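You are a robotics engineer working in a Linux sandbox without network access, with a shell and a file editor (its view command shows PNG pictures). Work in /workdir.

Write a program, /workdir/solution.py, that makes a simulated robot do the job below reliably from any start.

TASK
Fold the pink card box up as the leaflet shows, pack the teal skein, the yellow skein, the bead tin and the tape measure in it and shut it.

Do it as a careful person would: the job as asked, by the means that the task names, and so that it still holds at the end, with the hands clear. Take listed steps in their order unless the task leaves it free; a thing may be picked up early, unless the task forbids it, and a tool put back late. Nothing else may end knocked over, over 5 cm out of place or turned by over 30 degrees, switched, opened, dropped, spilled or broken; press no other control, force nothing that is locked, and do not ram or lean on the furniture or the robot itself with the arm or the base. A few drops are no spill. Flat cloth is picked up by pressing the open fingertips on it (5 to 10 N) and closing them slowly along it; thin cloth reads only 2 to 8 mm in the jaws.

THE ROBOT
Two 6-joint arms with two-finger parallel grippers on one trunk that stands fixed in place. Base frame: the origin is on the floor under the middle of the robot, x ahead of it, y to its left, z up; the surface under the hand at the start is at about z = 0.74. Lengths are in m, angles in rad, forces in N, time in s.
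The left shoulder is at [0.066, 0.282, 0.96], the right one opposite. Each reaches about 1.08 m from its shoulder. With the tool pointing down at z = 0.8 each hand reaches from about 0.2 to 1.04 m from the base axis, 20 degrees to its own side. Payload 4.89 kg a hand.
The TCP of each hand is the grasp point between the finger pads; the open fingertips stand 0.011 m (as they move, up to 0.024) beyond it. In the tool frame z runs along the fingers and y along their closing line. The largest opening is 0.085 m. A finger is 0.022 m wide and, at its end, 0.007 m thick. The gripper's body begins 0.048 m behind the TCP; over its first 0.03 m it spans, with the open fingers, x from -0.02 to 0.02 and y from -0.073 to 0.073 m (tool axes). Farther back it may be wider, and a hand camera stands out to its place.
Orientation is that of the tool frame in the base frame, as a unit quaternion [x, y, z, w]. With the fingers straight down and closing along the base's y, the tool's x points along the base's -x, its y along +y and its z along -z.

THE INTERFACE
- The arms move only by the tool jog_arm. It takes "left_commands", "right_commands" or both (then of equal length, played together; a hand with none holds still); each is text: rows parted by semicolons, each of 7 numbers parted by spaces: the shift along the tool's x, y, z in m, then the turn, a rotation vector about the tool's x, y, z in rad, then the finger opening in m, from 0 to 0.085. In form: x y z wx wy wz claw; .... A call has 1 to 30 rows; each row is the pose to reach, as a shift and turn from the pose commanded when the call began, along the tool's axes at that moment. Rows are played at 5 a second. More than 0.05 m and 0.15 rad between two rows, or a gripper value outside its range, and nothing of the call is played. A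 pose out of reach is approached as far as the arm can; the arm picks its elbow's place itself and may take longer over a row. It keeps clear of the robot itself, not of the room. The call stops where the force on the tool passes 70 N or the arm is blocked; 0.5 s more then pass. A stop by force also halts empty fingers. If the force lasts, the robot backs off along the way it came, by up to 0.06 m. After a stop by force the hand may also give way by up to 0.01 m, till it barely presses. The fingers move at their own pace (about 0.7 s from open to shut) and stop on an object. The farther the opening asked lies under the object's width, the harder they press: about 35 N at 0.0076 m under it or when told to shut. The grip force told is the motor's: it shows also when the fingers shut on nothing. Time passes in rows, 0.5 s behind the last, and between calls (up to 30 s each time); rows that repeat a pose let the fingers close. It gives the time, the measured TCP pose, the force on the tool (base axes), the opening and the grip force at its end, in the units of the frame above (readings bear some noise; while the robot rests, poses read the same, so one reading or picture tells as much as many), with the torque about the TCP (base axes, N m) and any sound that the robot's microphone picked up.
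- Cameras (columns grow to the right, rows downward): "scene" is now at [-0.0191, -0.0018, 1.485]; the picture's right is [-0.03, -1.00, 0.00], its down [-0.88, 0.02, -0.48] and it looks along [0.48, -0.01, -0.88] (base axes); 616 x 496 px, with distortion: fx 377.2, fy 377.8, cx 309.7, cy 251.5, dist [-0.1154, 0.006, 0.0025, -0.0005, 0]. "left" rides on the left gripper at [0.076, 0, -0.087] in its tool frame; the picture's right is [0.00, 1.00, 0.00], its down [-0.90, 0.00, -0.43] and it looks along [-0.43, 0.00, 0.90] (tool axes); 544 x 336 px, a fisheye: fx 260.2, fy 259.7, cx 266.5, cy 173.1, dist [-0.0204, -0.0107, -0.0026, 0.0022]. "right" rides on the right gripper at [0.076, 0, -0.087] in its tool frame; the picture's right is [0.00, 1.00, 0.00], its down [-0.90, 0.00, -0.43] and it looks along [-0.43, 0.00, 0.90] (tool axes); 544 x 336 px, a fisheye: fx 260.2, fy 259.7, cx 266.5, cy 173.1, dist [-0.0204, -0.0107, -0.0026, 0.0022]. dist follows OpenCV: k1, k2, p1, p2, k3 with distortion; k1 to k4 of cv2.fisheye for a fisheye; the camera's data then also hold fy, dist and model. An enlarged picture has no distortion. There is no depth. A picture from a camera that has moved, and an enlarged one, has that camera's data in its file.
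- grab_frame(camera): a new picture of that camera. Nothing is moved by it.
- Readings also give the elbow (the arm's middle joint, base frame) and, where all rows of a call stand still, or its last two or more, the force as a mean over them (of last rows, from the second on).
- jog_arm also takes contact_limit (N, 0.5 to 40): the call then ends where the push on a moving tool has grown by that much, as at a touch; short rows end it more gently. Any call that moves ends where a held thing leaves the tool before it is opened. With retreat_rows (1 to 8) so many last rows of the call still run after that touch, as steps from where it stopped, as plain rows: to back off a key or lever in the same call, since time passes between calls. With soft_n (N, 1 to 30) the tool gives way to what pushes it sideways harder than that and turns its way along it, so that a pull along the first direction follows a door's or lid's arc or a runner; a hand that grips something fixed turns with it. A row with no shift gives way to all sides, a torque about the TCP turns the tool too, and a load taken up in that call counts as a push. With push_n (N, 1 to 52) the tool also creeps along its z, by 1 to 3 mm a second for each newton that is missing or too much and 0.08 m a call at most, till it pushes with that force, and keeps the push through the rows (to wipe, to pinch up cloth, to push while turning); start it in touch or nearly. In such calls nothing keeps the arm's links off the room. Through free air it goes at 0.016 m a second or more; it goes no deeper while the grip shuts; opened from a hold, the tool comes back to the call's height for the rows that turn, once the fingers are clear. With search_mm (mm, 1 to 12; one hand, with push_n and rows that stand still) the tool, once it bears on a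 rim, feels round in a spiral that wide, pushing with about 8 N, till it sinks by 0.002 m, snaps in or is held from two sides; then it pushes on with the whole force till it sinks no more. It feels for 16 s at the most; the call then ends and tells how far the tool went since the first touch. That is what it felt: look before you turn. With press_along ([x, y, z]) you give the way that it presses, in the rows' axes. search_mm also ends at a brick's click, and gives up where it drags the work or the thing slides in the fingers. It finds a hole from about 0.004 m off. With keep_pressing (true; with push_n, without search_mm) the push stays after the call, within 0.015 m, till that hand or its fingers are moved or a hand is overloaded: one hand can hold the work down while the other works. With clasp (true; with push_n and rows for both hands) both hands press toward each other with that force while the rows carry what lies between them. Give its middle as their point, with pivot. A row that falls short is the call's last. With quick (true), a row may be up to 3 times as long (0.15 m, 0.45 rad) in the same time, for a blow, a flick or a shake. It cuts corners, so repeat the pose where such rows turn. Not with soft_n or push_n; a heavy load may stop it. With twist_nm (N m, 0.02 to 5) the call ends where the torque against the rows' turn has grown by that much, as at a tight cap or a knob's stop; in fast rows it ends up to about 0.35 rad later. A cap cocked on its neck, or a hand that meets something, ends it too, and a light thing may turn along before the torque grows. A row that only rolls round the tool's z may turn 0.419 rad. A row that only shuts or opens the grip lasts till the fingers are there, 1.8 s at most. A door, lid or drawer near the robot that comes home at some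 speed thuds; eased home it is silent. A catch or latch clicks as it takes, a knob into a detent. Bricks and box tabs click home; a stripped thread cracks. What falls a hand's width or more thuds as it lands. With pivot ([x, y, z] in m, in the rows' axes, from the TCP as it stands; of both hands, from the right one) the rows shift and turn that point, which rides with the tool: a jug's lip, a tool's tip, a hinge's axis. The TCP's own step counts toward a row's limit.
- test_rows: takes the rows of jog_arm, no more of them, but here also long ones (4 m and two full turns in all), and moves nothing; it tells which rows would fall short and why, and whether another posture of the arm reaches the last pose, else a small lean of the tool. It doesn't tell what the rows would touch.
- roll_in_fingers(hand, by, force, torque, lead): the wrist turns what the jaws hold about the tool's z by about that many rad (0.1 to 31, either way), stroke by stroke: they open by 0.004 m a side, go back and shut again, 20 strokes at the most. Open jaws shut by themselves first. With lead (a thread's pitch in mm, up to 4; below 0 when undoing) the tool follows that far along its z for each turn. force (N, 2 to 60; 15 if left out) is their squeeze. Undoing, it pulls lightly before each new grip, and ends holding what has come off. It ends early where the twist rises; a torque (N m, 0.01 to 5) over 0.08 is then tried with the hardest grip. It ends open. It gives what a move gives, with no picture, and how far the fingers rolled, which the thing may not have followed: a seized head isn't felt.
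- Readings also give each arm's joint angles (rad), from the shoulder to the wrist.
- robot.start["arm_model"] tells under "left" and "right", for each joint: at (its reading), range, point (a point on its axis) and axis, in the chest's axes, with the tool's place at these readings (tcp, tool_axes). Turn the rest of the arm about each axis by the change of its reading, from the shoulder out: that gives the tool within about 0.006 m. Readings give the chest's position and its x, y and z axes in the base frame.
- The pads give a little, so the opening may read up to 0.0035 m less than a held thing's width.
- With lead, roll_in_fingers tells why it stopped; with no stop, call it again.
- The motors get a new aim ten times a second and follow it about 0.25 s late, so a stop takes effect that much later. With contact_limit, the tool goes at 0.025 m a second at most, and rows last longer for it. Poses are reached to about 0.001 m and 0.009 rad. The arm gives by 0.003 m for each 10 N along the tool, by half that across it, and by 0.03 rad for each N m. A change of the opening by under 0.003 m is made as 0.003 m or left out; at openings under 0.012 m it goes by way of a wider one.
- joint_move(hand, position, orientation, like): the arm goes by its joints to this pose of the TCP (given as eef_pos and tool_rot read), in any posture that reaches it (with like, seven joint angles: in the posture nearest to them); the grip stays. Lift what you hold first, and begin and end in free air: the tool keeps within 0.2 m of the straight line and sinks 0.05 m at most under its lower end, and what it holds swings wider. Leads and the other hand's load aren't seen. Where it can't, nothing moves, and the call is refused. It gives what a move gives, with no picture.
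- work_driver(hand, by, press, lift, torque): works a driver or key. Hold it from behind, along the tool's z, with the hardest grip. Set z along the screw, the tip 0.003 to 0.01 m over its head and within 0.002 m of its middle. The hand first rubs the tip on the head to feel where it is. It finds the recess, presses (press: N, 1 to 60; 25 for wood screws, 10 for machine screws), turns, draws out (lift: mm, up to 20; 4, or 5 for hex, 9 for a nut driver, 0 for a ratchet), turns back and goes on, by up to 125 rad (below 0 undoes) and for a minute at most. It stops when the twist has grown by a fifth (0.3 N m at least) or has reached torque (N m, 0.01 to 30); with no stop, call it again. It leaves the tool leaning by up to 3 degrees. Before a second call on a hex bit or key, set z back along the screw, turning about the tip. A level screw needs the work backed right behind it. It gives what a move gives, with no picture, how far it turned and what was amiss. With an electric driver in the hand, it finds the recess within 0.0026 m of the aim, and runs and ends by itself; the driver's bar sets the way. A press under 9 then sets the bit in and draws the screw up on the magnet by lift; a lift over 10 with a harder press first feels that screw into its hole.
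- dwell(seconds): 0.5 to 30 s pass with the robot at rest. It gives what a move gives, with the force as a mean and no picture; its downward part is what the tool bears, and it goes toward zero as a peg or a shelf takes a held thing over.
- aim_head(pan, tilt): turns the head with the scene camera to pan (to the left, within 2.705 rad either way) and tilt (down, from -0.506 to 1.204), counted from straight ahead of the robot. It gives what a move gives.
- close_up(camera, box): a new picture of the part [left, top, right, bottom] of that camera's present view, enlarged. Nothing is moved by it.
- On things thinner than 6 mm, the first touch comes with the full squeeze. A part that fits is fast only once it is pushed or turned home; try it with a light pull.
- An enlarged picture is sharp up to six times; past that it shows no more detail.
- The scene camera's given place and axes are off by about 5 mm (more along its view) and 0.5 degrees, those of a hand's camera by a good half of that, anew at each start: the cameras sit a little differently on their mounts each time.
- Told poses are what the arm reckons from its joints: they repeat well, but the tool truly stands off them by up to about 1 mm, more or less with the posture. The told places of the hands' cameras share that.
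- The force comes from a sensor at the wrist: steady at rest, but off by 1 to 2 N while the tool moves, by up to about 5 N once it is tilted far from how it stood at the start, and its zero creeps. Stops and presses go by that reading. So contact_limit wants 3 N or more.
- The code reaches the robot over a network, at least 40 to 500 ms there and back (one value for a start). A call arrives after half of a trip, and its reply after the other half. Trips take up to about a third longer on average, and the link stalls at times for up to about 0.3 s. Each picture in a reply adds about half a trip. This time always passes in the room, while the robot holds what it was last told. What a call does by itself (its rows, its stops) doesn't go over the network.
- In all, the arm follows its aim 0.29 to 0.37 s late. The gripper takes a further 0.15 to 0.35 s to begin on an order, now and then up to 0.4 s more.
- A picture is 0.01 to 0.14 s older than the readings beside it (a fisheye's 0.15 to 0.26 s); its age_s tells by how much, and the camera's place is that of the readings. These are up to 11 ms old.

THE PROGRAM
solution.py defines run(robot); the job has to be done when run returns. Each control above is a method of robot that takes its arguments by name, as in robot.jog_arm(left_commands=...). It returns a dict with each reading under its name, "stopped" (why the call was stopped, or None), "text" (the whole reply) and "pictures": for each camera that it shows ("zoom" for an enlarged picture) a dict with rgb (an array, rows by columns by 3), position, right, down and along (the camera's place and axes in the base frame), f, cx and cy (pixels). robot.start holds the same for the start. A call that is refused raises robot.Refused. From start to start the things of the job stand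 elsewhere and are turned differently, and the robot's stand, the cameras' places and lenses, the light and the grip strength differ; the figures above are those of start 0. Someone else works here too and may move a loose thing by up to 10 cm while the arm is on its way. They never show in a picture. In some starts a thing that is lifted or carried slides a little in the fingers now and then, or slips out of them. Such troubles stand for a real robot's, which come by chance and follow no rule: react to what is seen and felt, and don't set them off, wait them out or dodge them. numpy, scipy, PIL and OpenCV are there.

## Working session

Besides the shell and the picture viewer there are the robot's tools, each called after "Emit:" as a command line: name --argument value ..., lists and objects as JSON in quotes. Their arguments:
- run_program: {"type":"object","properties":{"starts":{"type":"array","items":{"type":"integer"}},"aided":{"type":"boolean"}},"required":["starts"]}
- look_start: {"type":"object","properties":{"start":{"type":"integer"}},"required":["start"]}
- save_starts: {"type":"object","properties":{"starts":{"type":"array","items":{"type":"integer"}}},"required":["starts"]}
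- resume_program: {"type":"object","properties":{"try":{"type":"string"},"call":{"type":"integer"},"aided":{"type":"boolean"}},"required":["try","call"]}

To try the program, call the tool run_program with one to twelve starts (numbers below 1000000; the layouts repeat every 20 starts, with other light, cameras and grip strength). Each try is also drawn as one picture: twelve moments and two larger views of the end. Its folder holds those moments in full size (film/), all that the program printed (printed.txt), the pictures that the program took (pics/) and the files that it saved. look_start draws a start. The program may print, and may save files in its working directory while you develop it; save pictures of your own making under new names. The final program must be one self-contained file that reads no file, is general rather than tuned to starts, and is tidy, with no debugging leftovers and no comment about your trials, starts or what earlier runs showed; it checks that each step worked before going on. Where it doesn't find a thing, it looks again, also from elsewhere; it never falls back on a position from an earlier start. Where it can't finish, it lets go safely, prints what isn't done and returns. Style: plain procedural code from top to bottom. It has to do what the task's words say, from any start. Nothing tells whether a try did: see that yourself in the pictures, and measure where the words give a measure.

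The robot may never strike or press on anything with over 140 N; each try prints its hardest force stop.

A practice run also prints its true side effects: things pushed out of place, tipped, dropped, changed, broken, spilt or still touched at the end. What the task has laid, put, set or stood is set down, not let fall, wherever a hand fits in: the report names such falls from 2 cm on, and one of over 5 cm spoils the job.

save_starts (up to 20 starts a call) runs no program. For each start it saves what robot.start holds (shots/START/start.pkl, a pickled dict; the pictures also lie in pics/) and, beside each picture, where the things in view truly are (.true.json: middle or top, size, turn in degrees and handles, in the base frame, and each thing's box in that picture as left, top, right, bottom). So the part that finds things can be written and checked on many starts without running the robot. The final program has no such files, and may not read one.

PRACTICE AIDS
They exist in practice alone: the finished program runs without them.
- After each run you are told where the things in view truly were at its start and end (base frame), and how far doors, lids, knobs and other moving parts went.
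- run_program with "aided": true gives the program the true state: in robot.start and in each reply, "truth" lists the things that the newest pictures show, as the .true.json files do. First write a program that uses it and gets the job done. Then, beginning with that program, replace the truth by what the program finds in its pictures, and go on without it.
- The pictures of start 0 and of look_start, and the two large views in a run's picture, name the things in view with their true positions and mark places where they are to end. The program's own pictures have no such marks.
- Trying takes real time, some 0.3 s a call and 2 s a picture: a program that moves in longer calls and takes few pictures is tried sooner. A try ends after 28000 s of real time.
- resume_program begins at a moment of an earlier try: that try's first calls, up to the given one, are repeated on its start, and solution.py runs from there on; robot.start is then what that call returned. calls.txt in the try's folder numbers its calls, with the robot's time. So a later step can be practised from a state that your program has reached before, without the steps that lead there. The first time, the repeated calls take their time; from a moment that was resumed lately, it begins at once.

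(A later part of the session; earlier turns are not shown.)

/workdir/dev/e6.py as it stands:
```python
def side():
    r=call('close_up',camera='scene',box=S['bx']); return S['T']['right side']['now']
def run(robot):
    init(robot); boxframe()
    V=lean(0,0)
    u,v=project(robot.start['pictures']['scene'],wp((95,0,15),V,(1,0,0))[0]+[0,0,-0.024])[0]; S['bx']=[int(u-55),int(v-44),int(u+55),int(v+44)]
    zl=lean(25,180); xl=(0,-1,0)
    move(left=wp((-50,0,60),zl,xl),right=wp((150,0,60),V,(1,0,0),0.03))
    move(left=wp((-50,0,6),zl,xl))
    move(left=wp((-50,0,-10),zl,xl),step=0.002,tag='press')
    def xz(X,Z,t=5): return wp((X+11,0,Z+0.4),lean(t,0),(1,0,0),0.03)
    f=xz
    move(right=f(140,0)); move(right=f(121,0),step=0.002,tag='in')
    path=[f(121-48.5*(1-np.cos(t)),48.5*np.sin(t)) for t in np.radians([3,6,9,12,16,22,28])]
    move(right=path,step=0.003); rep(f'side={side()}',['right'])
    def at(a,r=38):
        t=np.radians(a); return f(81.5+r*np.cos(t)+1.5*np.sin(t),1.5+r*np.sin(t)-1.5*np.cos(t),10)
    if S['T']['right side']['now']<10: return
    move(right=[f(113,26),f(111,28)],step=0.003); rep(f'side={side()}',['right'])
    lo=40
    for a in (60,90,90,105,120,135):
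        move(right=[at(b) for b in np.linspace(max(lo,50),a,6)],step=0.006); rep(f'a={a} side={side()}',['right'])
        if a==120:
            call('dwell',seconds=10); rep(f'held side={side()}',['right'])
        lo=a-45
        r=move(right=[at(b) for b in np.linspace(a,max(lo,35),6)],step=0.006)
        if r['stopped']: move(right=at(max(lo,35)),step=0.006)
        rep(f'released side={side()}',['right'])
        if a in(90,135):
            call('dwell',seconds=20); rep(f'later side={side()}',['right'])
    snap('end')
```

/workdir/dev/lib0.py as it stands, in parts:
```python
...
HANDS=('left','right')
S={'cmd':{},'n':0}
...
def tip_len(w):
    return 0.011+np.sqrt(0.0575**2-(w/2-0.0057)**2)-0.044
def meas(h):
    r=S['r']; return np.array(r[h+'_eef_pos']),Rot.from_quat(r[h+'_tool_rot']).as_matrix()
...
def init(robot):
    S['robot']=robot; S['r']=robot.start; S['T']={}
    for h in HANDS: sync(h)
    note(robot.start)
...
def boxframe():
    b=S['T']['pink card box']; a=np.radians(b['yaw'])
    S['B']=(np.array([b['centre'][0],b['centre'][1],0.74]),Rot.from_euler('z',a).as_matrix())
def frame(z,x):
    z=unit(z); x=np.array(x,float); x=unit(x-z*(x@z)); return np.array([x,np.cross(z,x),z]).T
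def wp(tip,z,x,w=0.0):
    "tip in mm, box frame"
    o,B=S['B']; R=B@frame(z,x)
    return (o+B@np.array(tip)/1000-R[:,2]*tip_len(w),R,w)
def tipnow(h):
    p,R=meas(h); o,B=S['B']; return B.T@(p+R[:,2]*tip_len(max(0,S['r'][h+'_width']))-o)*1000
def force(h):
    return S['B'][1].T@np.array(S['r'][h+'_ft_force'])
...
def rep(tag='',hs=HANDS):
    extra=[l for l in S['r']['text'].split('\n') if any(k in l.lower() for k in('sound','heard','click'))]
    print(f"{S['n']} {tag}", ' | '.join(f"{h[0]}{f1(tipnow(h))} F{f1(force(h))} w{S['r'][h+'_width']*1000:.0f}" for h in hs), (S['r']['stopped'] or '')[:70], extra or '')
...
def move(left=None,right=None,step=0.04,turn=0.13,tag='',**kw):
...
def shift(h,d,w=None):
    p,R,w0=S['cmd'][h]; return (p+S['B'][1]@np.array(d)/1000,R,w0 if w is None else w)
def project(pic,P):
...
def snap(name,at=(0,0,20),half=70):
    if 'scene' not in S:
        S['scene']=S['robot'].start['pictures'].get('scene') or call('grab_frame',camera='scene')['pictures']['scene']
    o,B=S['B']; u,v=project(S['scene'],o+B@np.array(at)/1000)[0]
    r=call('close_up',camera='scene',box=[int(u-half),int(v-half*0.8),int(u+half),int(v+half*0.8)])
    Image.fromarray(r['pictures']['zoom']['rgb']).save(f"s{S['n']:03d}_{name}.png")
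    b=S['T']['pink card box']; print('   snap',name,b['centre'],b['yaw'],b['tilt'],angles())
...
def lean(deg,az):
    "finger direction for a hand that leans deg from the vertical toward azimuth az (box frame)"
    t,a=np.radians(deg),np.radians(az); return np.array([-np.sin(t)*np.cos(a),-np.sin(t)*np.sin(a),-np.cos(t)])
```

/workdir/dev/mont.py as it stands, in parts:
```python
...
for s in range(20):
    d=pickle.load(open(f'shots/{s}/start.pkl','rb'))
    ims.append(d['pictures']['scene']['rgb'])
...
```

Emit:
run_program --starts '[6]' --aided true

```text
start 6: the program ran to its end; ended at 117 s after 42 calls; force stops 0; side effects: kit box is still touched; picture: runs/010_start6/film.png
truly, at the start (base frame, m): pink card box middle [0.526, 0.064, 0.741], turned -97.0 degrees; skein middle [0.577, 0.389, 0.757], turned -176.0 degrees; pink card box inside top [0.528, 0.064, 0.743], turned -97.0 degrees; skein middle [0.576, 0.309, 0.757], turned 175.0 degrees; bead tin middle [0.589, -0.173, 0.756], turned -42.0 degrees; tape measure middle [0.527, -0.229, 0.754], turned -20.0 degrees; skein board middle [0.577, 0.349, 0.743], turned 179.0 degrees; notions board middle [0.557, -0.201, 0.743], turned -50.0 degrees; pink card box right back ear middle [0.598, -0.051, 0.741], turned to 0.0 degrees (shut 90.0, open 0.0); pink card box right lid wing middle [0.682, -0.05, 0.741], turned to 0.0 degrees (shut 90.0, open 0.0); pink card box right side middle [0.513, -0.041, 0.741], turned to -0.0 degrees (shut 90.0, open 0.0); pink card box left side middle [0.539, 0.169, 0.741], turned to -0.0 degrees (shut 90.0, open 0.0); pink card box left front ear middle [0.452, 0.18, 0.741], turned to -0.0 degrees (shut 90.0, open 0.0); pink card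 box left back ear middle [0.623, 0.159, 0.741], turned to 0.0 degrees (shut 90.0, open 0.0); pink card box right front ear middle [0.426, -0.03, 0.741], turned to -0.0 degrees (shut 90.0, open 0.0); pink card box back wall middle [0.611, 0.054, 0.741], turned to -0.0 degrees (shut 90.0, open 0.0)
truly, at the end (base frame, m): pink card box middle [0.528, 0.064, 0.741], turned -97.0 degrees; skein middle [0.577, 0.389, 0.757], turned -176.0 degrees; pink card box inside top [0.529, 0.064, 0.743], turned -97.0 degrees; skein middle [0.576, 0.309, 0.757], turned 175.0 degrees; bead tin middle [0.589, -0.173, 0.756], turned -42.0 degrees; tape measure middle [0.527, -0.229, 0.754], turned -20.0 degrees; pink card box right side middle [0.515, -0.037, 0.755], turned to 32.9 degrees (shut 90.0, open 0.0); pink card box left side middle [0.541, 0.169, 0.742], turned to 0.0 degrees (shut 90.0, open 0.0); pink card box right front ear middle [0.428, -0.026, 0.755], turned to 0.0 degrees (shut 90.0, open 0.0); pink card box left back ear middle [0.625, 0.158, 0.742], turned to 0.0 degrees (shut 90.0, open 0.0); pink card box left front ear middle [0.454, 0.18, 0.742], turned to -0.0 degrees (shut 90.0, open 0.0); pink card box right back ear middle [0.6, -0.047, 0.755], turned to 0.0 degrees (shut 90.0, open 0.0); pink card box front wall middle [0.443, 0.075, 0.742], turned to -0.0 degrees (shut 90.0, open 0.0); pink card box back wall middle [0.613, 0.054, 0.741], turned to 0.0 degrees (shut 90.0, open 0.0); pink card box wall top middle [0.416, 0.078, 0.742], turned to -0.0 degrees (shut 90.0, open 0.0); pink card box inner wall middle [0.389, 0.082, 0.742], turned to -0.0 degrees (shut 90.0, open 0.0)
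truly, parts that move: pink card box right back ear turns from 90 (shut) to 0 (open) degrees: 0 at the start, 0 to 0 on the way, 0 at the end; pink card box right lid wing turns from 90 (shut) to 0 (open) degrees: 0 at the start, 0 to 0 on the way, 0 at the end; pink card box right side turns from 90 (shut) to 0 (open) degrees: -0 at the start, -0 to 84.1 on the way, 32.9 at the end; pink card box left side turns from 90 (shut) to 0 (open) degrees: -0 at the start, -0 to -0 on the way, 0 at the end; pink card box left front ear turns from 90 (shut) to 0 (open) degrees: -0 at the start, -0 to -0 on the way, -0 at the end; pink card box left back ear turns from 90 (shut) to 0 (open) degrees: 0 at the start, 0 to 0 on the way, 0 at the end; pink card box right front ear turns from 90 (shut) to 0 (open) degrees: -0 at the start, -0 to -0 on the way, 0 at the end; pink card box back wall turns from 90 (shut) to 0 (open) degrees: -0 at the start, -0 to -0 on the way, 0 at the end
3 press l(-50.3 -0.0 3.4) F(0.3 -9.4 36.4) w0  
5 in r(139.1 -1.0 1.4) F(20.4 -0.2 4.3) w30  
7 side=29.4 r(132.2 -0.8 24.7) F(15.4 -1.2 4.4) w30  
9 side=39.4 r(127.2 -0.4 31.3) F(14.1 -1.0 7.2) w30  
11 a=60 side=55.4 r(117.1 -0.2 39.1) F(12.0 -0.6 12.7) w31  
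13 released side=33.3 r(129.8 -0.3 26.3) F(15.4 -1.1 10.0) w31  
15 a=90 side=84.1 r(94.0 -0.1 47.1) F(3.7 -0.8 13.6) w29  
17 released side=32.2 r(120.2 -0.5 28.5) F(1.0 -0.4 1.0) w29  
19 later side=32.2 r(120.5 -0.6 28.4) F(0.5 -0.3 0.4) w29  
21 a=90 side=32.9 r(94.7 -0.9 40.7) F(0.2 0.2 -0.4) w29  
23 released side=32.4 r(120.6 -1.0 28.3) F(-0.5 0.2 0.2) w29  
25 later side=32.4 r(120.8 -1.1 28.2) F(0.1 0.3 0.0) w29  
27 a=105 side=32.9 r(85.1 -0.6 39.2) F(-0.2 -0.1 -0.5) w29  
29 released side=32.9 r(112.5 -1.0 34.6) F(-0.4 0.1 -0.1) w29  
31 a=120 side=32.9 r(75.4 -0.9 36.1) F(-0.2 -0.0 -0.3) w29  
33 held side=32.9 r(75.5 -0.9 36.0) F(0.0 0.0 -0.3) w29  
35 released side=32.9 r(104.0 -0.1 38.8) F(-0.1 -0.2 -0.8) w29  
37 a=135 side=32.9 r(67.4 -1.1 29.9) F(0.2 0.0 -0.1) w29  
39 released side=32.9 r(94.1 -1.0 40.6) F(-0.2 -0.0 -0.8) w29  
41 later side=32.9 r(94.2 -1.0 40.5) F(-0.3 0.2 -0.7) w29  
   snap end [0.528, 0.064, 0.741] -97.0 0 right side=32.9
```

```bash
cd /workdir; python3 - <<'EOF'
s=open('dev/e6.py').read()
s=s.replace("    move(right=[f(113,26),f(111,28)],step=0.003); rep(f'side={side()}',['right'])","""    move(right=[f(113,28),f(109,32)],step=0.003); rep(f'side={side()}',['right'])
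    move(right=f(132,32),step=0.01); rep(f'side={side()}',['right'])
    move(right=[f(134,3),f(120,6),at(40),at(50)],step=0.01); rep(f'side={side()}',['right'])""").replace("r=38","r=34").replace("(60,90,90,105,120,135)","(60,90,105,120,135,150)").replace("lo=a-45","lo=a-50").replace("(90,135)","(90,150)")
open('dev/e6.py','w').write(s)
EOF
dev/mk e6
```

```text
(no output)
```

Emit:
run_program --starts '[6]' --aided true

```text
start 6: the program ran to its end; ended at 101 s after 44 calls; force stops 0; side effects: kit box is still touched; kit box right side is still touched; picture: runs/011_start6/film.png
truly, at the start (base frame, m): pink card box middle [0.526, 0.064, 0.741], turned -97.0 degrees; skein middle [0.577, 0.389, 0.757], turned -176.0 degrees; pink card box inside top [0.528, 0.064, 0.743], turned -97.0 degrees; skein middle [0.576, 0.309, 0.757], turned 175.0 degrees; bead tin middle [0.589, -0.173, 0.756], turned -42.0 degrees; tape measure middle [0.527, -0.229, 0.754], turned -20.0 degrees; skein board middle [0.577, 0.349, 0.743], turned 179.0 degrees; notions board middle [0.557, -0.201, 0.743], turned -50.0 degrees; pink card box right back ear middle [0.598, -0.051, 0.741], turned to 0.0 degrees (shut 90.0, open 0.0); pink card box right lid wing middle [0.682, -0.05, 0.741], turned to 0.0 degrees (shut 90.0, open 0.0); pink card box right side middle [0.513, -0.041, 0.741], turned to -0.0 degrees (shut 90.0, open 0.0); pink card box left side middle [0.539, 0.169, 0.741], turned to -0.0 degrees (shut 90.0, open 0.0); pink card box left front ear middle [0.452, 0.18, 0.741], turned to -0.0 degrees (shut 90.0, open 0.0); pink card box left back ear middle [0.623, 0.159, 0.741], turned to 0.0 degrees (shut 90.0, open 0.0); pink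 card box right front ear middle [0.426, -0.03, 0.741], turned to -0.0 degrees (shut 90.0, open 0.0); pink card box back wall middle [0.611, 0.054, 0.741], turned to -0.0 degrees (shut 90.0, open 0.0)
truly, at the end (base frame, m): pink card box middle [0.528, 0.065, 0.741], turned -97.0 degrees; skein middle [0.577, 0.389, 0.757], turned -176.0 degrees; pink card box inside top [0.529, 0.064, 0.743], turned -97.0 degrees; skein middle [0.576, 0.309, 0.757], turned 175.0 degrees; bead tin middle [0.589, -0.173, 0.756], turned -42.0 degrees; tape measure middle [0.527, -0.229, 0.754], turned -20.0 degrees; pink card box right side middle [0.518, -0.013, 0.765], turned to 97.1 degrees (shut 90.0, open 0.0); pink card box left side middle [0.541, 0.169, 0.742], turned to 0.0 degrees (shut 90.0, open 0.0); pink card box right front ear middle [0.431, -0.003, 0.765], turned to -0.9 degrees (shut 90.0, open 0.0); pink card box right back ear middle [0.602, -0.024, 0.765], turned to -0.9 degrees (shut 90.0, open 0.0); pink card box left back ear middle [0.625, 0.159, 0.742], turned to 0.0 degrees (shut 90.0, open 0.0); pink card box left front ear middle [0.454, 0.18, 0.742], turned to -0.0 degrees (shut 90.0, open 0.0); pink card box front wall middle [0.443, 0.075, 0.742], turned to -0.0 degrees (shut 90.0, open 0.0); pink card box back wall middle [0.613, 0.054, 0.741], turned to 0.0 degrees (shut 90.0, open 0.0); pink card box wall top middle [0.415, 0.079, 0.742], turned to -0.0 degrees (shut 90.0, open 0.0); pink card box inner wall middle [0.389, 0.082, 0.742], turned to -0.0 degrees (shut 90.0, open 0.0)
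truly, parts that move: pink card box right back ear turns from 90 (shut) to 0 (open) degrees: 0 at the start, -9 to 0 on the way, -0.9 at the end; pink card box right lid wing turns from 90 (shut) to 0 (open) degrees: 0 at the start, 0 to 0 on the way, 0 at the end; pink card box right side turns from 90 (shut) to 0 (open) degrees: -0 at the start, -0 to 139.7 on the way, 97.1 at the end; pink card box left side turns from 90 (shut) to 0 (open) degrees: -0 at the start, -0 to -0 on the way, 0 at the end; pink card box left front ear turns from 90 (shut) to 0 (open) degrees: -0 at the start, -0 to -0 on the way, -0 at the end; pink card box left back ear turns from 90 (shut) to 0 (open) degrees: 0 at the start, 0 to 0 on the way, 0 at the end; pink card box right front ear turns from 90 (shut) to 0 (open) degrees: -0 at the start, -9.1 to -0 on the way, -0.9 at the end; pink card box back wall turns from 90 (shut) to 0 (open) degrees: -0 at the start, -0 to -0 on the way, 0 at the end
3 press l(-50.3 -0.0 3.4) F(0.3 -9.4 36.4) w0  
5 in r(139.1 -1.0 1.4) F(20.4 -0.2 4.3) w30  
7 side=30.3 r(131.9 -0.9 25.3) F(14.8 -0.7 4.7) w30  
9 side=45.4 r(123.9 -0.4 34.9) F(11.6 -0.6 7.6) w30  
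11 side=18.4 r(143.3 -1.0 33.1) F(-0.5 -0.4 -0.5) w30  
13 side=55.9 r(117.0 -0.6 27.2) F(3.6 1.3 -0.7) w30  
15 a=60 side=62.5 r(112.4 -0.8 30.3) F(2.5 1.4 -2.3) w30  
17 released side=47.3 r(122.2 -0.9 21.0) F(1.0 0.3 0.0) w30  
19 a=90 side=85.4 r(95.5 -0.9 36.3) F(3.1 0.9 -0.9) w30  
21 released side=51.1 r(120.1 -0.5 23.1) F(0.0 -0.1 -0.3) w30  
23 later side=51.4 r(120.2 -0.4 23.2) F(0.8 0.3 -0.1) w30  
25 a=105 side=100.5 r(86.3 -1.0 35.7) F(2.5 0.1 1.0) w30  
27 released side=61.8 r(113.3 -0.7 29.2) F(0.3 0.1 -0.3) w30  
29 a=120 side=115.4 r(77.2 -1.1 33.1) F(2.5 -0.4 1.6) w30  
31 held side=115.4 r(77.3 -1.0 32.8) F(2.3 0.2 1.1) w30  
33 released side=72.0 r(106.0 -1.1 34.3) F(-0.2 -0.0 -0.6) w30  
35 a=135 side=128.9 r(70.2 -0.8 28.2) F(1.7 -0.8 1.7) w30  
37 released side=83.9 r(97.1 -1.0 36.0) F(0.0 -0.9 -0.9) w30  
39 a=150 side=139.7 r(65.4 -0.5 23.4) F(5.6 -1.1 7.9) w30  
41 released side=97.0 r(88.6 -0.9 35.5) F(0.2 0.2 -0.5) w30  
43 later side=97.1 r(88.7 -0.9 35.5) F(0.7 0.6 -0.3) w30  
   snap end [0.528, 0.065, 0.741] -97.0 0 right back ear=-0.9 right front ear=-0.9 right side=97.1
```

```bash
cd /workdir
cat > dev/top.py <<'EOF'
import pickle, numpy as np, json, cv2, sys
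sys.path.insert(0,'dev'); from lib0 import project
from PIL import Image
ims=[]
for s in range(20):
    d=pickle.load(open(f'shots/{s}/start.pkl','rb')); pic=d['pictures']['scene']
    k=0.3; xs=np.arange(1.35,0.1,-1/k/1000); ys=np.arange(0.65,-0.65,-1/k/1000)
    gy,gx=np.meshgrid(ys,xs); P=np.c_[gx.ravel(),gy.ravel(),np.full(gx.size,0.74)]
    uv=project(pic,P).reshape(*gx.shape,2).astype('f4')
    im=cv2.remap(pic['rgb'],uv[...,0],uv[...,1],cv2.INTER_LINEAR)
    px=lambda x,y:(int((0.65-y)*1000*k),int((1.35-x)*1000*k))
    for y in(0.42,-0.42): cv2.circle(im,px(0.06,y),int(915*k),(255,255,0),1)
    for x in np.arange(0.2,1.3,0.1): cv2.putText(im,f'{x:.1f}',px(x,0.65),0,0.3,(255,255,255)); cv2.line(im,px(x,0.01),px(x,-0.01),(0,0,255))
    cv2.putText(im,str(s),(340,20),0,0.7,(255,0,0),2); ims.append(im)
Image.fromarray(np.vstack([np.hstack(ims[r*5:r*5+5]) for r in range(4)])).save('dev/top.png')
EOF
python3 dev/top.py; MUJOCO_GL=osmesa python3 -c "
import mujoco
m=mujoco.MjModel.from_xml_string('<mujoco><worldbody><geom size=\"1\"/></worldbody></mujoco>');r=mujoco.Renderer(m);print('osmesa ok')" 2>&1 | tail -1; MUJOCO_GL=egl python3 -c "
import mujoco
m=mujoco.MjModel.from_xml_string('<mujoco><worldbody><geom size=\"1\"/></worldbody></mujoco>');r=mujoco.Renderer(m);print('egl ok')" 2>&1 | tail -1
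```

```text
AttributeError: 'NoneType' object has no attribute 'glGetError'
AttributeError: 'NoneType' object has no attribute 'eglQueryString'
```

View /workdir/dev/top.png

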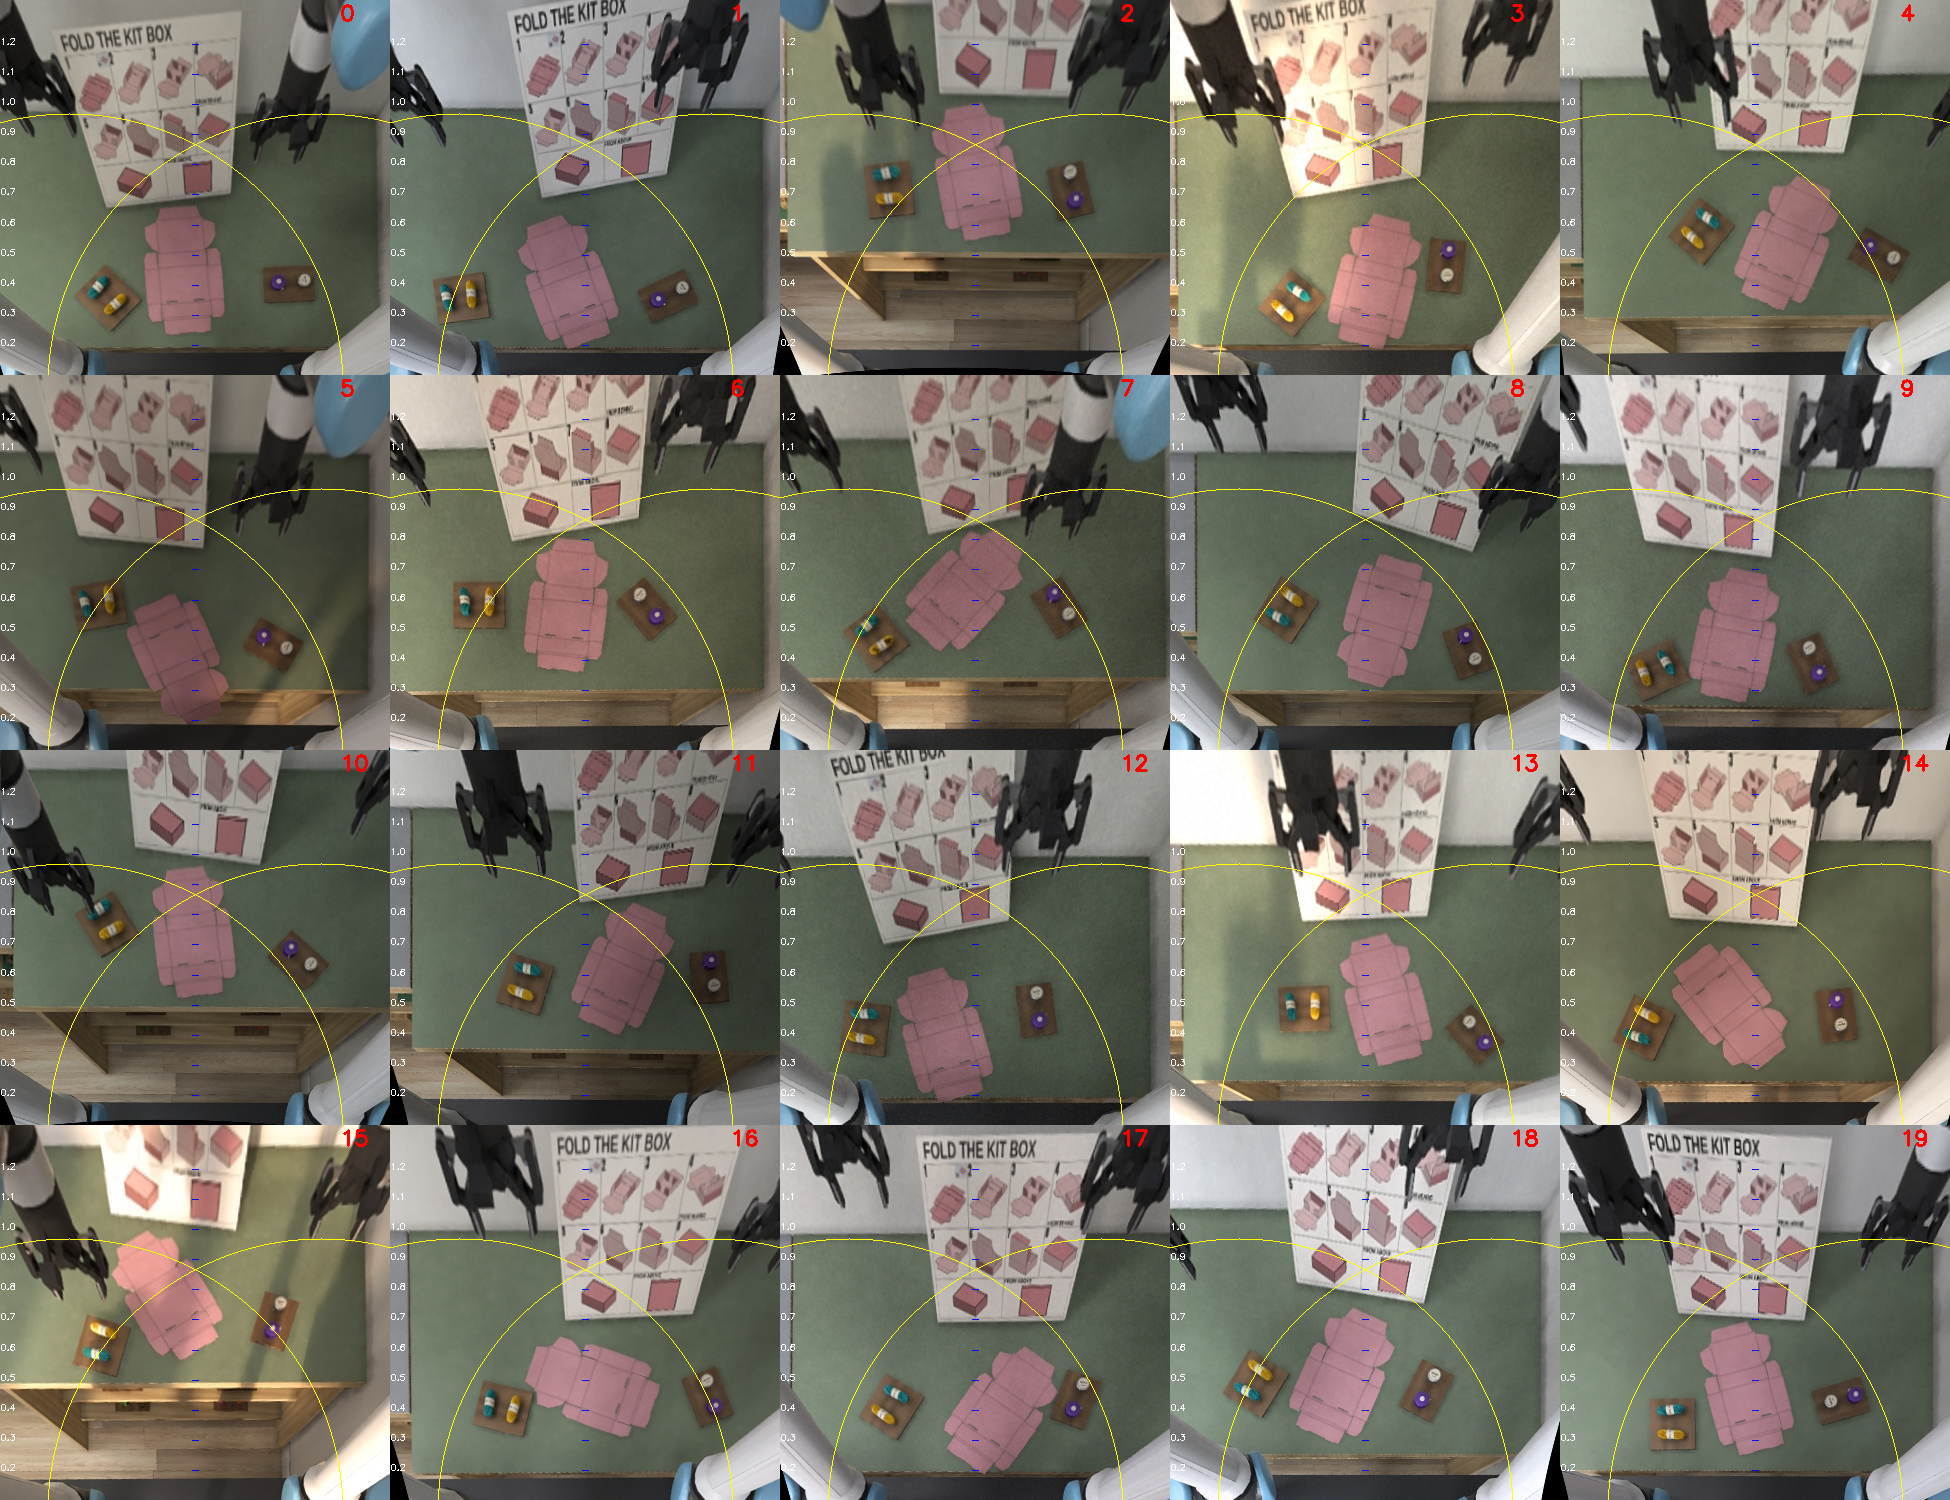

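```bash
cd /workdir
cat > dev/lib1.py <<'EOF'
def az(a): return np.array([np.cos(np.radians(a)),np.sin(np.radians(a)),0.0])
UP=np.array([0,0,1.0])
def hand_on(s):
    "hand on the box's side s"
    return 'left' if (S['B'][1][1,0]*s)>0 else 'right'
def wrap(a): return (a+np.pi)%(2*np.pi)-np.pi
def split(h,p,R):
    z=R[:,2]; ax=np.cross([0,0,-1.0],z); n=np.linalg.norm(ax); lv=ax/n*np.arctan2(n,-z[2]) if n>1e-9 else np.zeros(3)
    x=Rot.from_rotvec(-lv).apply(R[:,0]); yaw=np.arctan2(x[1],x[0])
    sg=1 if h=='left' else -1; wr=p-0.242*z-np.array([0.06,0.42*sg,0])
    arm=np.arctan2(wr[1],wr[0])+sg*np.arcsin(0.112/np.hypot(wr[0],wr[1]))
    return lv,arm+np.pi+wrap(yaw-arm-np.pi)
def route(h,goal,n=6):
    a=S['cmd'][h]; l0,y0=split(h,a[0],a[1]); l1,y1=split(h,goal[0],goal[1]); out=[]
    for f in np.linspace(0,1,n+1)[1:]:
        y=y0+(y1-y0)*f
        out.append((a[0]+(goal[0]-a[0])*f,Rot.from_rotvec(l0+(l1-l0)*f).as_matrix()@frame((0,0,-1),(np.cos(y),np.sin(y),0)),a[2]+(goal[2]-a[2])*min(1,2*f)))
    return out
def raised(p,z):
    tip=p[0][2]+p[1][2,2]*tip_len(p[2]); return (p[0]+UP*max(0,0.74+z/1000-tip),p[1],p[2])
def go(z=80,**goals):
    "up, over and down"
    up={h:raised(S['cmd'][h],z) for h in goals}
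    if any(up[h][0][2]-S['cmd'][h][0][2]>0.002 for h in goals): move(**up,step=0.03)
    rt={h:route(h,raised(g,z)) for h,g in goals.items()}
    if max(abs(split(h,*S['cmd'][h][:2])[1]-split(h,*g[:2])[1]) for h,g in goals.items())>2.6:
        move(**{h:r[:3] for h,r in rt.items()}); rt={h:r[3:] for h,r in rt.items()}
    r=move(**{h:rt[h]+[goals[h]] for h in goals},step=0.03)
    for h in goals:
        e=np.linalg.norm(meas(h)[0]-goals[h][0])
        if e>0.003 or r['stopped']: print('!! go',h,e,r['text'][-400:])
def safe(**kw):
    r=move(**kw)
    if r['stopped'] and 'left the tool' in r['stopped']:
        kw={k:(v[-1] if k in HANDS and isinstance(v,list) else v) for k,v in kw.items()}; r=move(**kw)
    return r
def hold_pose(at,a,ln=22,w=0.05,z=12,cam=1):
    return wp((at[0],at[1],z),lean(ln,a),cam*az(a),w)
def press(h,F,ln=22):
    z=3+11*np.sin(np.radians(ln))
    d=tipnow(h)[2]-z
    move(**{h:[shift(h,(0,0,-d+1)),shift(h,(0,0,-d-F/2.6))]},step=0.004)
    f=force(h); move(**{h:shift(h,(f[0]/2.6,f[1]/2.6,(f[2]-F)/2.6))},tag='held')
def edge_pose(h0,a,r,z,ln,w,cam=1):
    "front edge of the finger ends r outside hinge point h0, z above the table"
    n=az(a); t=np.radians(ln); back=n*np.cos(t)-UP*np.sin(t)
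    return wp(np.array([h0[0],h0[1],0])+n*r+UP*z+11*back,lean(ln,a),cam*n,w)
def lift_edge(h,h0,a,L,w,top=45,cam=1,F=17):
    ln=5; z0=1.7
    move(**{h:[edge_pose(h0,a,L+6,z0,ln,w,cam),edge_pose(h0,a,L-F/2.4-0.5,z0,ln,w,cam)]},step=0.003,tag='in')
    f=force(h)@az(a); d=F/2.4+0.5+np.clip((F-f)/2.4,-4,4)
    P=[edge_pose(h0,a,L-d,z0,ln,w,cam)]
    for t in np.radians(np.arange(3,top+1,3)):
        P.append(edge_pose(h0,a,L*np.cos(t)-d*np.cos(t*0.6),z0+L*np.sin(t)-d*np.sin(t*0.6),ln,w,cam))
    safe(**{h:P},step=0.004,tag='lifted')
    safe(**{h:edge_pose(h0,a,L+5,z0+L*np.sin(t),ln,w,cam)},step=0.008)
def push_pose(h0,a,L,th,w,cam=1,ln=10,k=13):
    t=np.radians(th); l=np.radians(ln); zmin=22*np.sin(l)+0.7
    if th<90-ln:
        r=L*np.cos(t)+1.5*np.sin(t); z=1.5+L*np.sin(t)-1.5*np.cos(t)
        kk=min(k,(z-zmin)/np.cos(l)); r-=kk*np.sin(l); z-=kk*np.cos(l)
    else:
        r=(L-k)*np.cos(t)+1.5*np.sin(t); z=1.5+(L-k)*np.sin(t)-1.5*np.cos(t)
    return edge_pose(h0,a,r,z,ln,w,cam)
def push_over(h,h0,a,L,w,lo,hi,cam=1,back=55,**kw):
    first=push_pose(h0,a,L,lo,w,cam,**kw)
    P=[(first[0]+S['B'][1]@az(a)*0.007,first[1],w)]+[push_pose(h0,a,L,t,w,cam,**kw) for t in np.linspace(lo,hi,int((hi-lo)/7)+2)]
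    safe(**{h:P},step=0.012,tag=f'over {hi}')
    if S.get('peek'): snap('max',(h0[0],h0[1],20),55)
    safe(**{h:[push_pose(h0,a,L,t,w,cam,**kw) for t in np.linspace(hi,hi-back,6)[1:]]},step=0.012)
def ear_pose(sx,sy,al,r=38,z=9,out=0):
    t=np.radians(al); d=np.array([-sx*np.sin(t),sy*np.cos(t),0]); n=np.array([sx*np.cos(t),sy*np.sin(t),0])
    R=frame(lean(15,90*sy),(sx,0,0))
    pts=np.array([[x,y,-b] for xs,ys,b in((11,4,0),(11,6,4),(7.5,11,6.5)) for x in(-xs,xs) for y in(-ys,ys)])@R.T
    return wp(np.array([sx*81.5,sy*58,z])+d*r+n*(1.5+out+(-(pts@n)).max()),R[:,2],R[:,0],0.0)
def fold_ear(h,sx,sy,hi,back=60):
    safe(**{h:[ear_pose(sx,sy,t) for t in np.linspace(0,hi,16)]},step=0.012,tag=f'ear {hi}')
    if S.get('peek'): snap('max',(sx*60,sy*50,20),55)
    safe(**{h:[ear_pose(sx,sy,t) for t in np.linspace(hi,hi-back,6)[1:]]},step=0.012)
EOF
cat > dev/mk <<'EOF'
#!/bin/bash
cd /workdir; cat dev/lib0.py dev/lib1.py dev/$1.py > solution.py; python3 -m py_compile solution.py
EOF
cat > dev/e8.py <<'EOF'
def run(robot):
    init(robot); boxframe(); S['peek']=1
    for s in (1,-1):
        W,H=hand_on(s),hand_on(-s); a=90-90*s; h0=(81.5*s,0)
        go(**{H:hold_pose((-30*s,0),a+180),W:edge_pose(h0,a,58,10,5,0.04)})
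        press(H,32)
        lift_edge(W,h0,a,48.5,0.04)
        push_over(W,h0,a,48.5,0.04,16,136)
        snap('side',(60*s,0,20),70); boxframe()
        for sy in(-1,1):
            go(z=70,**{W:ear_pose(s,sy,0,out=14)})
            fold_ear(W,s,sy,128)
            move(**{W:shift(W,(s*30,0,70))},step=0.02)
            snap('ear',(60*s,0,20),70); boxframe()
    go(**{h:wp((200*s,0,150),lean(0,0),(s,0,0)) for s,h in((1,hand_on(1)),(-1,hand_on(-1)))})
    snap('end',(0,0,20),60)
EOF
dev/mk e8
```

```text
(no output)
```

Emit:
run_program --starts '[6]' --aided true

```text
start 6: the program ran to its end; ended at 98 s after 50 calls; force stops 0; side effects: none; picture: runs/012_start6/film.png
truly, at the start (base frame, m): pink card box middle [0.526, 0.064, 0.741], turned -97.0 degrees; skein middle [0.577, 0.389, 0.757], turned -176.0 degrees; pink card box inside top [0.528, 0.064, 0.743], turned -97.0 degrees; skein middle [0.576, 0.309, 0.757], turned 175.0 degrees; bead tin middle [0.589, -0.173, 0.756], turned -42.0 degrees; tape measure middle [0.527, -0.229, 0.754], turned -20.0 degrees; skein board middle [0.577, 0.349, 0.743], turned 179.0 degrees; notions board middle [0.557, -0.201, 0.743], turned -50.0 degrees; pink card box right back ear middle [0.598, -0.051, 0.741], turned to 0.0 degrees (shut 90.0, open 0.0); pink card box right lid wing middle [0.682, -0.05, 0.741], turned to 0.0 degrees (shut 90.0, open 0.0); pink card box right side middle [0.513, -0.041, 0.741], turned to -0.0 degrees (shut 90.0, open 0.0); pink card box left side middle [0.539, 0.169, 0.741], turned to -0.0 degrees (shut 90.0, open 0.0); pink card box left front ear middle [0.452, 0.18, 0.741], turned to -0.0 degrees (shut 90.0, open 0.0); pink card box left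 back ear middle [0.623, 0.159, 0.741], turned to 0.0 degrees (shut 90.0, open 0.0); pink card box right front ear middle [0.426, -0.03, 0.741], turned to -0.0 degrees (shut 90.0, open 0.0); pink card box back wall middle [0.611, 0.054, 0.741], turned to -0.0 degrees (shut 90.0, open 0.0)
truly, at the end (base frame, m): pink card box middle [0.527, 0.064, 0.742], turned -97.0 degrees; skein middle [0.577, 0.389, 0.757], turned -176.0 degrees; pink card box inside top [0.528, 0.064, 0.743], turned -97.0 degrees; skein middle [0.576, 0.309, 0.757], turned 175.0 degrees; bead tin middle [0.589, -0.173, 0.756], turned -42.0 degrees; tape measure middle [0.527, -0.229, 0.754], turned -20.0 degrees; pink card box left side middle [0.539, 0.165, 0.754], turned to 32.0 degrees (shut 90.0, open 0.0); pink card box right side middle [0.514, -0.037, 0.754], turned to 32.2 degrees (shut 90.0, open 0.0); notions board middle [0.557, -0.201, 0.743], turned -50.0 degrees; skein board middle [0.577, 0.349, 0.743], turned 179.0 degrees; pink card box left back ear middle [0.623, 0.155, 0.754], turned to -1.6 degrees (shut 90.0, open 0.0); pink card box right back ear middle [0.599, -0.048, 0.754], turned to -1.5 degrees (shut 90.0, open 0.0); pink card box right front ear middle [0.428, -0.027, 0.754], turned to -0.6 degrees (shut 90.0, open 0.0); pink card box left front ear middle [0.452, 0.176, 0.754], turned to -0.5 degrees (shut 90.0, open 0.0); pink card box left lid wing middle [0.706, 0.138, 0.742], turned to 0.0 degrees (shut 90.0, open 0.0); pink card box right lid wing middle [0.683, -0.05, 0.742], turned to 0.0 degrees (shut 90.0, open 0.0)
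truly, parts that move: pink card box right back ear turns from 90 (shut) to 0 (open) degrees: 0 at the start, -1.6 to 0 on the way, -1.5 at the end; pink card box right lid wing turns from 90 (shut) to 0 (open) degrees: 0 at the start, 0 to 0 on the way, 0 at the end; pink card box right side turns from 90 (shut) to 0 (open) degrees: -0 at the start, -0 to 132.4 on the way, 32.2 at the end; pink card box left side turns from 90 (shut) to 0 (open) degrees: -0 at the start, -0 to 132.4 on the way, 32 at the end; pink card box left front ear turns from 90 (shut) to 0 (open) degrees: -0 at the start, -1.6 to 0.2 on the way, -0.5 at the end; pink card box left back ear turns from 90 (shut) to 0 (open) degrees: 0 at the start, -1.6 to 0 on the way, -1.6 at the end; pink card box right front ear turns from 90 (shut) to 0 (open) degrees: -0 at the start, -1.6 to -0 on the way, -0.6 at the end; pink card box back wall turns from 90 (shut) to 0 (open) degrees: -0 at the start, -0 to 0.2 on the way, 0.1 at the end
3 held l(-29.8 0.6 6.7) F(-1.0 -2.4 32.4) w52  
4 in r(139.6 -0.6 1.7) F(16.7 -0.1 1.9) w40  
5 lifted r(124.1 -0.3 35.0) F(12.7 -0.6 7.9) w40  
7 over 136 r(68.5 -0.4 26.5) F(1.4 -0.2 2.6) w40  
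   snap max [0.526, 0.065, 0.741] -97.0 0 right side=132.4
   snap side [0.526, 0.065, 0.741] -97.0 0 right side=79.0
13 ear 128 r(44.6 -45.8 9.7) F(-0.5 -0.3 -0.5) w0  
   snap max [0.526, 0.065, 0.741] -97.0 0 right front ear=-1.6 right side=33.5
   snap ear [0.527, 0.065, 0.741] -97.0 0 right front ear=-1.6 right side=33.5
19 ear 128 r(43.8 44.1 9.6) F(-0.1 -0.0 -0.4) w0  
   snap max [0.527, 0.065, 0.741] -97.0 0 right back ear=-1.6 right front ear=-1.6 right side=32.2
   snap ear [0.527, 0.065, 0.741] -97.0 0 right back ear=-1.6 right front ear=-1.6 right side=32.2
24  l(-28.0 -2.3 73.8) F(-0.6 -0.7 0.5) w50 | r(81.3 83.2 79.6) F(-0.1 -0.0 -0.8) w0 stopped in row 3 (left hand): the held thing left the tool; the comman 
27 held r(29.9 0.7 6.3) F(0.4 -1.1 28.7) w52  
28 in l(-138.8 0.1 1.6) F(-17.4 -1.0 1.8) w40  
29 lifted l(-124.0 0.3 35.2) F(-13.0 -1.0 7.7) w41  
31 over 136 l(-67.9 -0.2 27.3) F(-1.9 -1.0 3.5) w41  
   snap max [0.527, 0.064, 0.741] -97.0 0 left side=132.4 right back ear=-1.6 right front ear=-0.6 right side=32.2
   snap side [0.527, 0.064, 0.741] -97.0 0 left side=79.2 right back ear=-1.6 right front ear=-0.6 right side=32.2
37 ear 128 l(-43.4 -45.2 9.2) F(-0.3 -0.6 -0.4) w0  
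   snap max [0.527, 0.064, 0.741] -97.0 0 left front ear=-1.6 left side=33.4 right back ear=-1.6 right front ear=-0.6 right side=32.2
   snap ear [0.527, 0.064, 0.741] -97.0 0 left front ear=-1.6 left side=33.4 right back ear=-1.6 right front ear=-0.6 right side=32.2
43 ear 128 l(-42.8 44.8 9.6) F(0.2 0.0 0.1) w0  
   snap max [0.527, 0.064, 0.741] -97.0 0 left back ear=-1.6 left front ear=-1.6 left side=32.0 right back ear=-1.6 right front ear=-0.6 right side=32.2
   snap ear [0.527, 0.064, 0.741] -97.0 0 left back ear=-1.6 left front ear=-1.6 left side=32.0 right back ear=-1.6 right front ear=-0.6 right side=32.2
48  l(-81.2 84.7 79.3) F(0.5 -0.1 0.4) w0 | r(29.1 -1.1 78.8) F(0.2 0.8 -0.9) w50 stopped in row 3 (right hand): the held thing left the tool; the comma 
   snap end [0.527, 0.064, 0.742] -97.0 0 left back ear=-1.6 left side=32.0 right back ear=-1.5 right front ear=-0.6 right side=32.2
```

```bash
cd /workdir; cat > dev/sheet.py <<'EOF'
import sys,glob,os,numpy as np,cv2
from PIL import Image
d=sys.argv[1] if len(sys.argv)>1 and sys.argv[1]!='-' else sorted(glob.glob('runs/*'))[-1]
pat=sys.argv[2] if len(sys.argv)>2 else 's*.png'
fs=sorted(glob.glob(d+'/'+pat)); 
if len(sys.argv)>3: fs=eval('fs'+sys.argv[3])
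n=len(fs); c=2 if n<=4 else 3 if n<=9 else 4; w=1500//c if n>4 else 616; h=int(w*500/616)
out=np.zeros((h*((n+c-1)//c),w*c,3),'u1')
for i,f in enumerate(fs):
    im=np.array(Image.open(f).convert('RGB')); k=min(w/im.shape[1],h/im.shape[0]); im=cv2.resize(im,None,fx=k,fy=k,interpolation=cv2.INTER_AREA)[:h,:w].copy()
    cv2.putText(im,os.path.basename(f)[:-4],(4,16),0,0.55,(255,255,0),1); out[i//c*h:i//c*h+im.shape[0],i%c*w:i%c*w+im.shape[1]]=im
Image.fromarray(out).save('dev/sheet.png'); print(d,n)
EOF
python3 dev/sheet.py; d=$(ls -d runs/* | tail -1); head -c 2500 $d/printed.txt
```

```text
runs/012_start6 13
3 held l(-29.8 0.6 6.7) F(-1.0 -2.4 32.4) w52  
4 in r(139.6 -0.6 1.7) F(16.7 -0.1 1.9) w40  
5 lifted r(124.1 -0.3 35.0) F(12.7 -0.6 7.9) w40  
7 over 136 r(68.5 -0.4 26.5) F(1.4 -0.2 2.6) w40  
   snap max [0.526, 0.065, 0.741] -97.0 0 right side=132.4
   snap side [0.526, 0.065, 0.741] -97.0 0 right side=79.0
13 ear 128 r(44.6 -45.8 9.7) F(-0.5 -0.3 -0.5) w0  
   snap max [0.526, 0.065, 0.741] -97.0 0 right front ear=-1.6 right side=33.5
   snap ear [0.527, 0.065, 0.741] -97.0 0 right front ear=-1.6 right side=33.5
19 ear 128 r(43.8 44.1 9.6) F(-0.1 -0.0 -0.4) w0  
   snap max [0.527, 0.065, 0.741] -97.0 0 right back ear=-1.6 right front ear=-1.6 right side=32.2
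   snap ear [0.527, 0.065, 0.741] -97.0 0 right back ear=-1.6 right front ear=-1.6 right side=32.2
24  l(-28.0 -2.3 73.8) F(-0.6 -0.7 0.5) w50 | r(81.3 83.2 79.6) F(-0.1 -0.0 -0.8) w0 stopped in row 3 (left hand): the held thing left the tool; the comman 
27 held r(29.9 0.7 6.3) F(0.4 -1.1 28.7) w52  
28 in l(-138.8 0.1 1.6) F(-17.4 -1.0 1.8) w40  
29 lifted l(-124.0 0.3 35.2) F(-13.0 -1.0 7.7) w41  
31 over 136 l(-67.9 -0.2 27.3) F(-1.9 -1.0 3.5) w41  
   snap max [0.527, 0.064, 0.741] -97.0 0 left side=132.4 right back ear=-1.6 right front ear=-0.6 right side=32.2
   snap side [0.527, 0.064, 0.741] -97.0 0 left side=79.2 right back ear=-1.6 right front ear=-0.6 right side=32.2
37 ear 128 l(-43.4 -45.2 9.2) F(-0.3 -0.6 -0.4) w0  
   snap max [0.527, 0.064, 0.741] -97.0 0 left front ear=-1.6 left side=33.4 right back ear=-1.6 right front ear=-0.6 right side=32.2
   snap ear [0.527, 0.064, 0.741] -97.0 0 left front ear=-1.6 left side=33.4 right back ear=-1.6 right front ear=-0.6 right side=32.2
43 ear 128 l(-42.8 44.8 9.6) F(0.2 0.0 0.1) w0  
   snap max [0.527, 0.064, 0.741] -97.0 0 left back ear=-1.6 left front ear=-1.6 left side=32.0 right back ear=-1.6 right front ear=-0.6 right side=32.2
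   snap ear [0.527, 0.064, 0.741] -97.0 0 left back ear=-1.6 left front ear=-1.6 left side=32.0 right back ear=-1.6 right front ear=-0.6 right side=32.2
48  l(-81.2 84.7 79.3) F(0.5 -0.1 0.4) w0 | r(29.1 -1.1 78.8) F(0.2 0.8 -0.9) w50 stopped in row 3 (right hand): the held thing left the tool; the comma 
   snap end [0.527, 0.064, 0.742] -97.0 0 left back ear=-1.6 left side=32.0 right back ear=-1.5 right front ear=-0.6 right side=32.2
```

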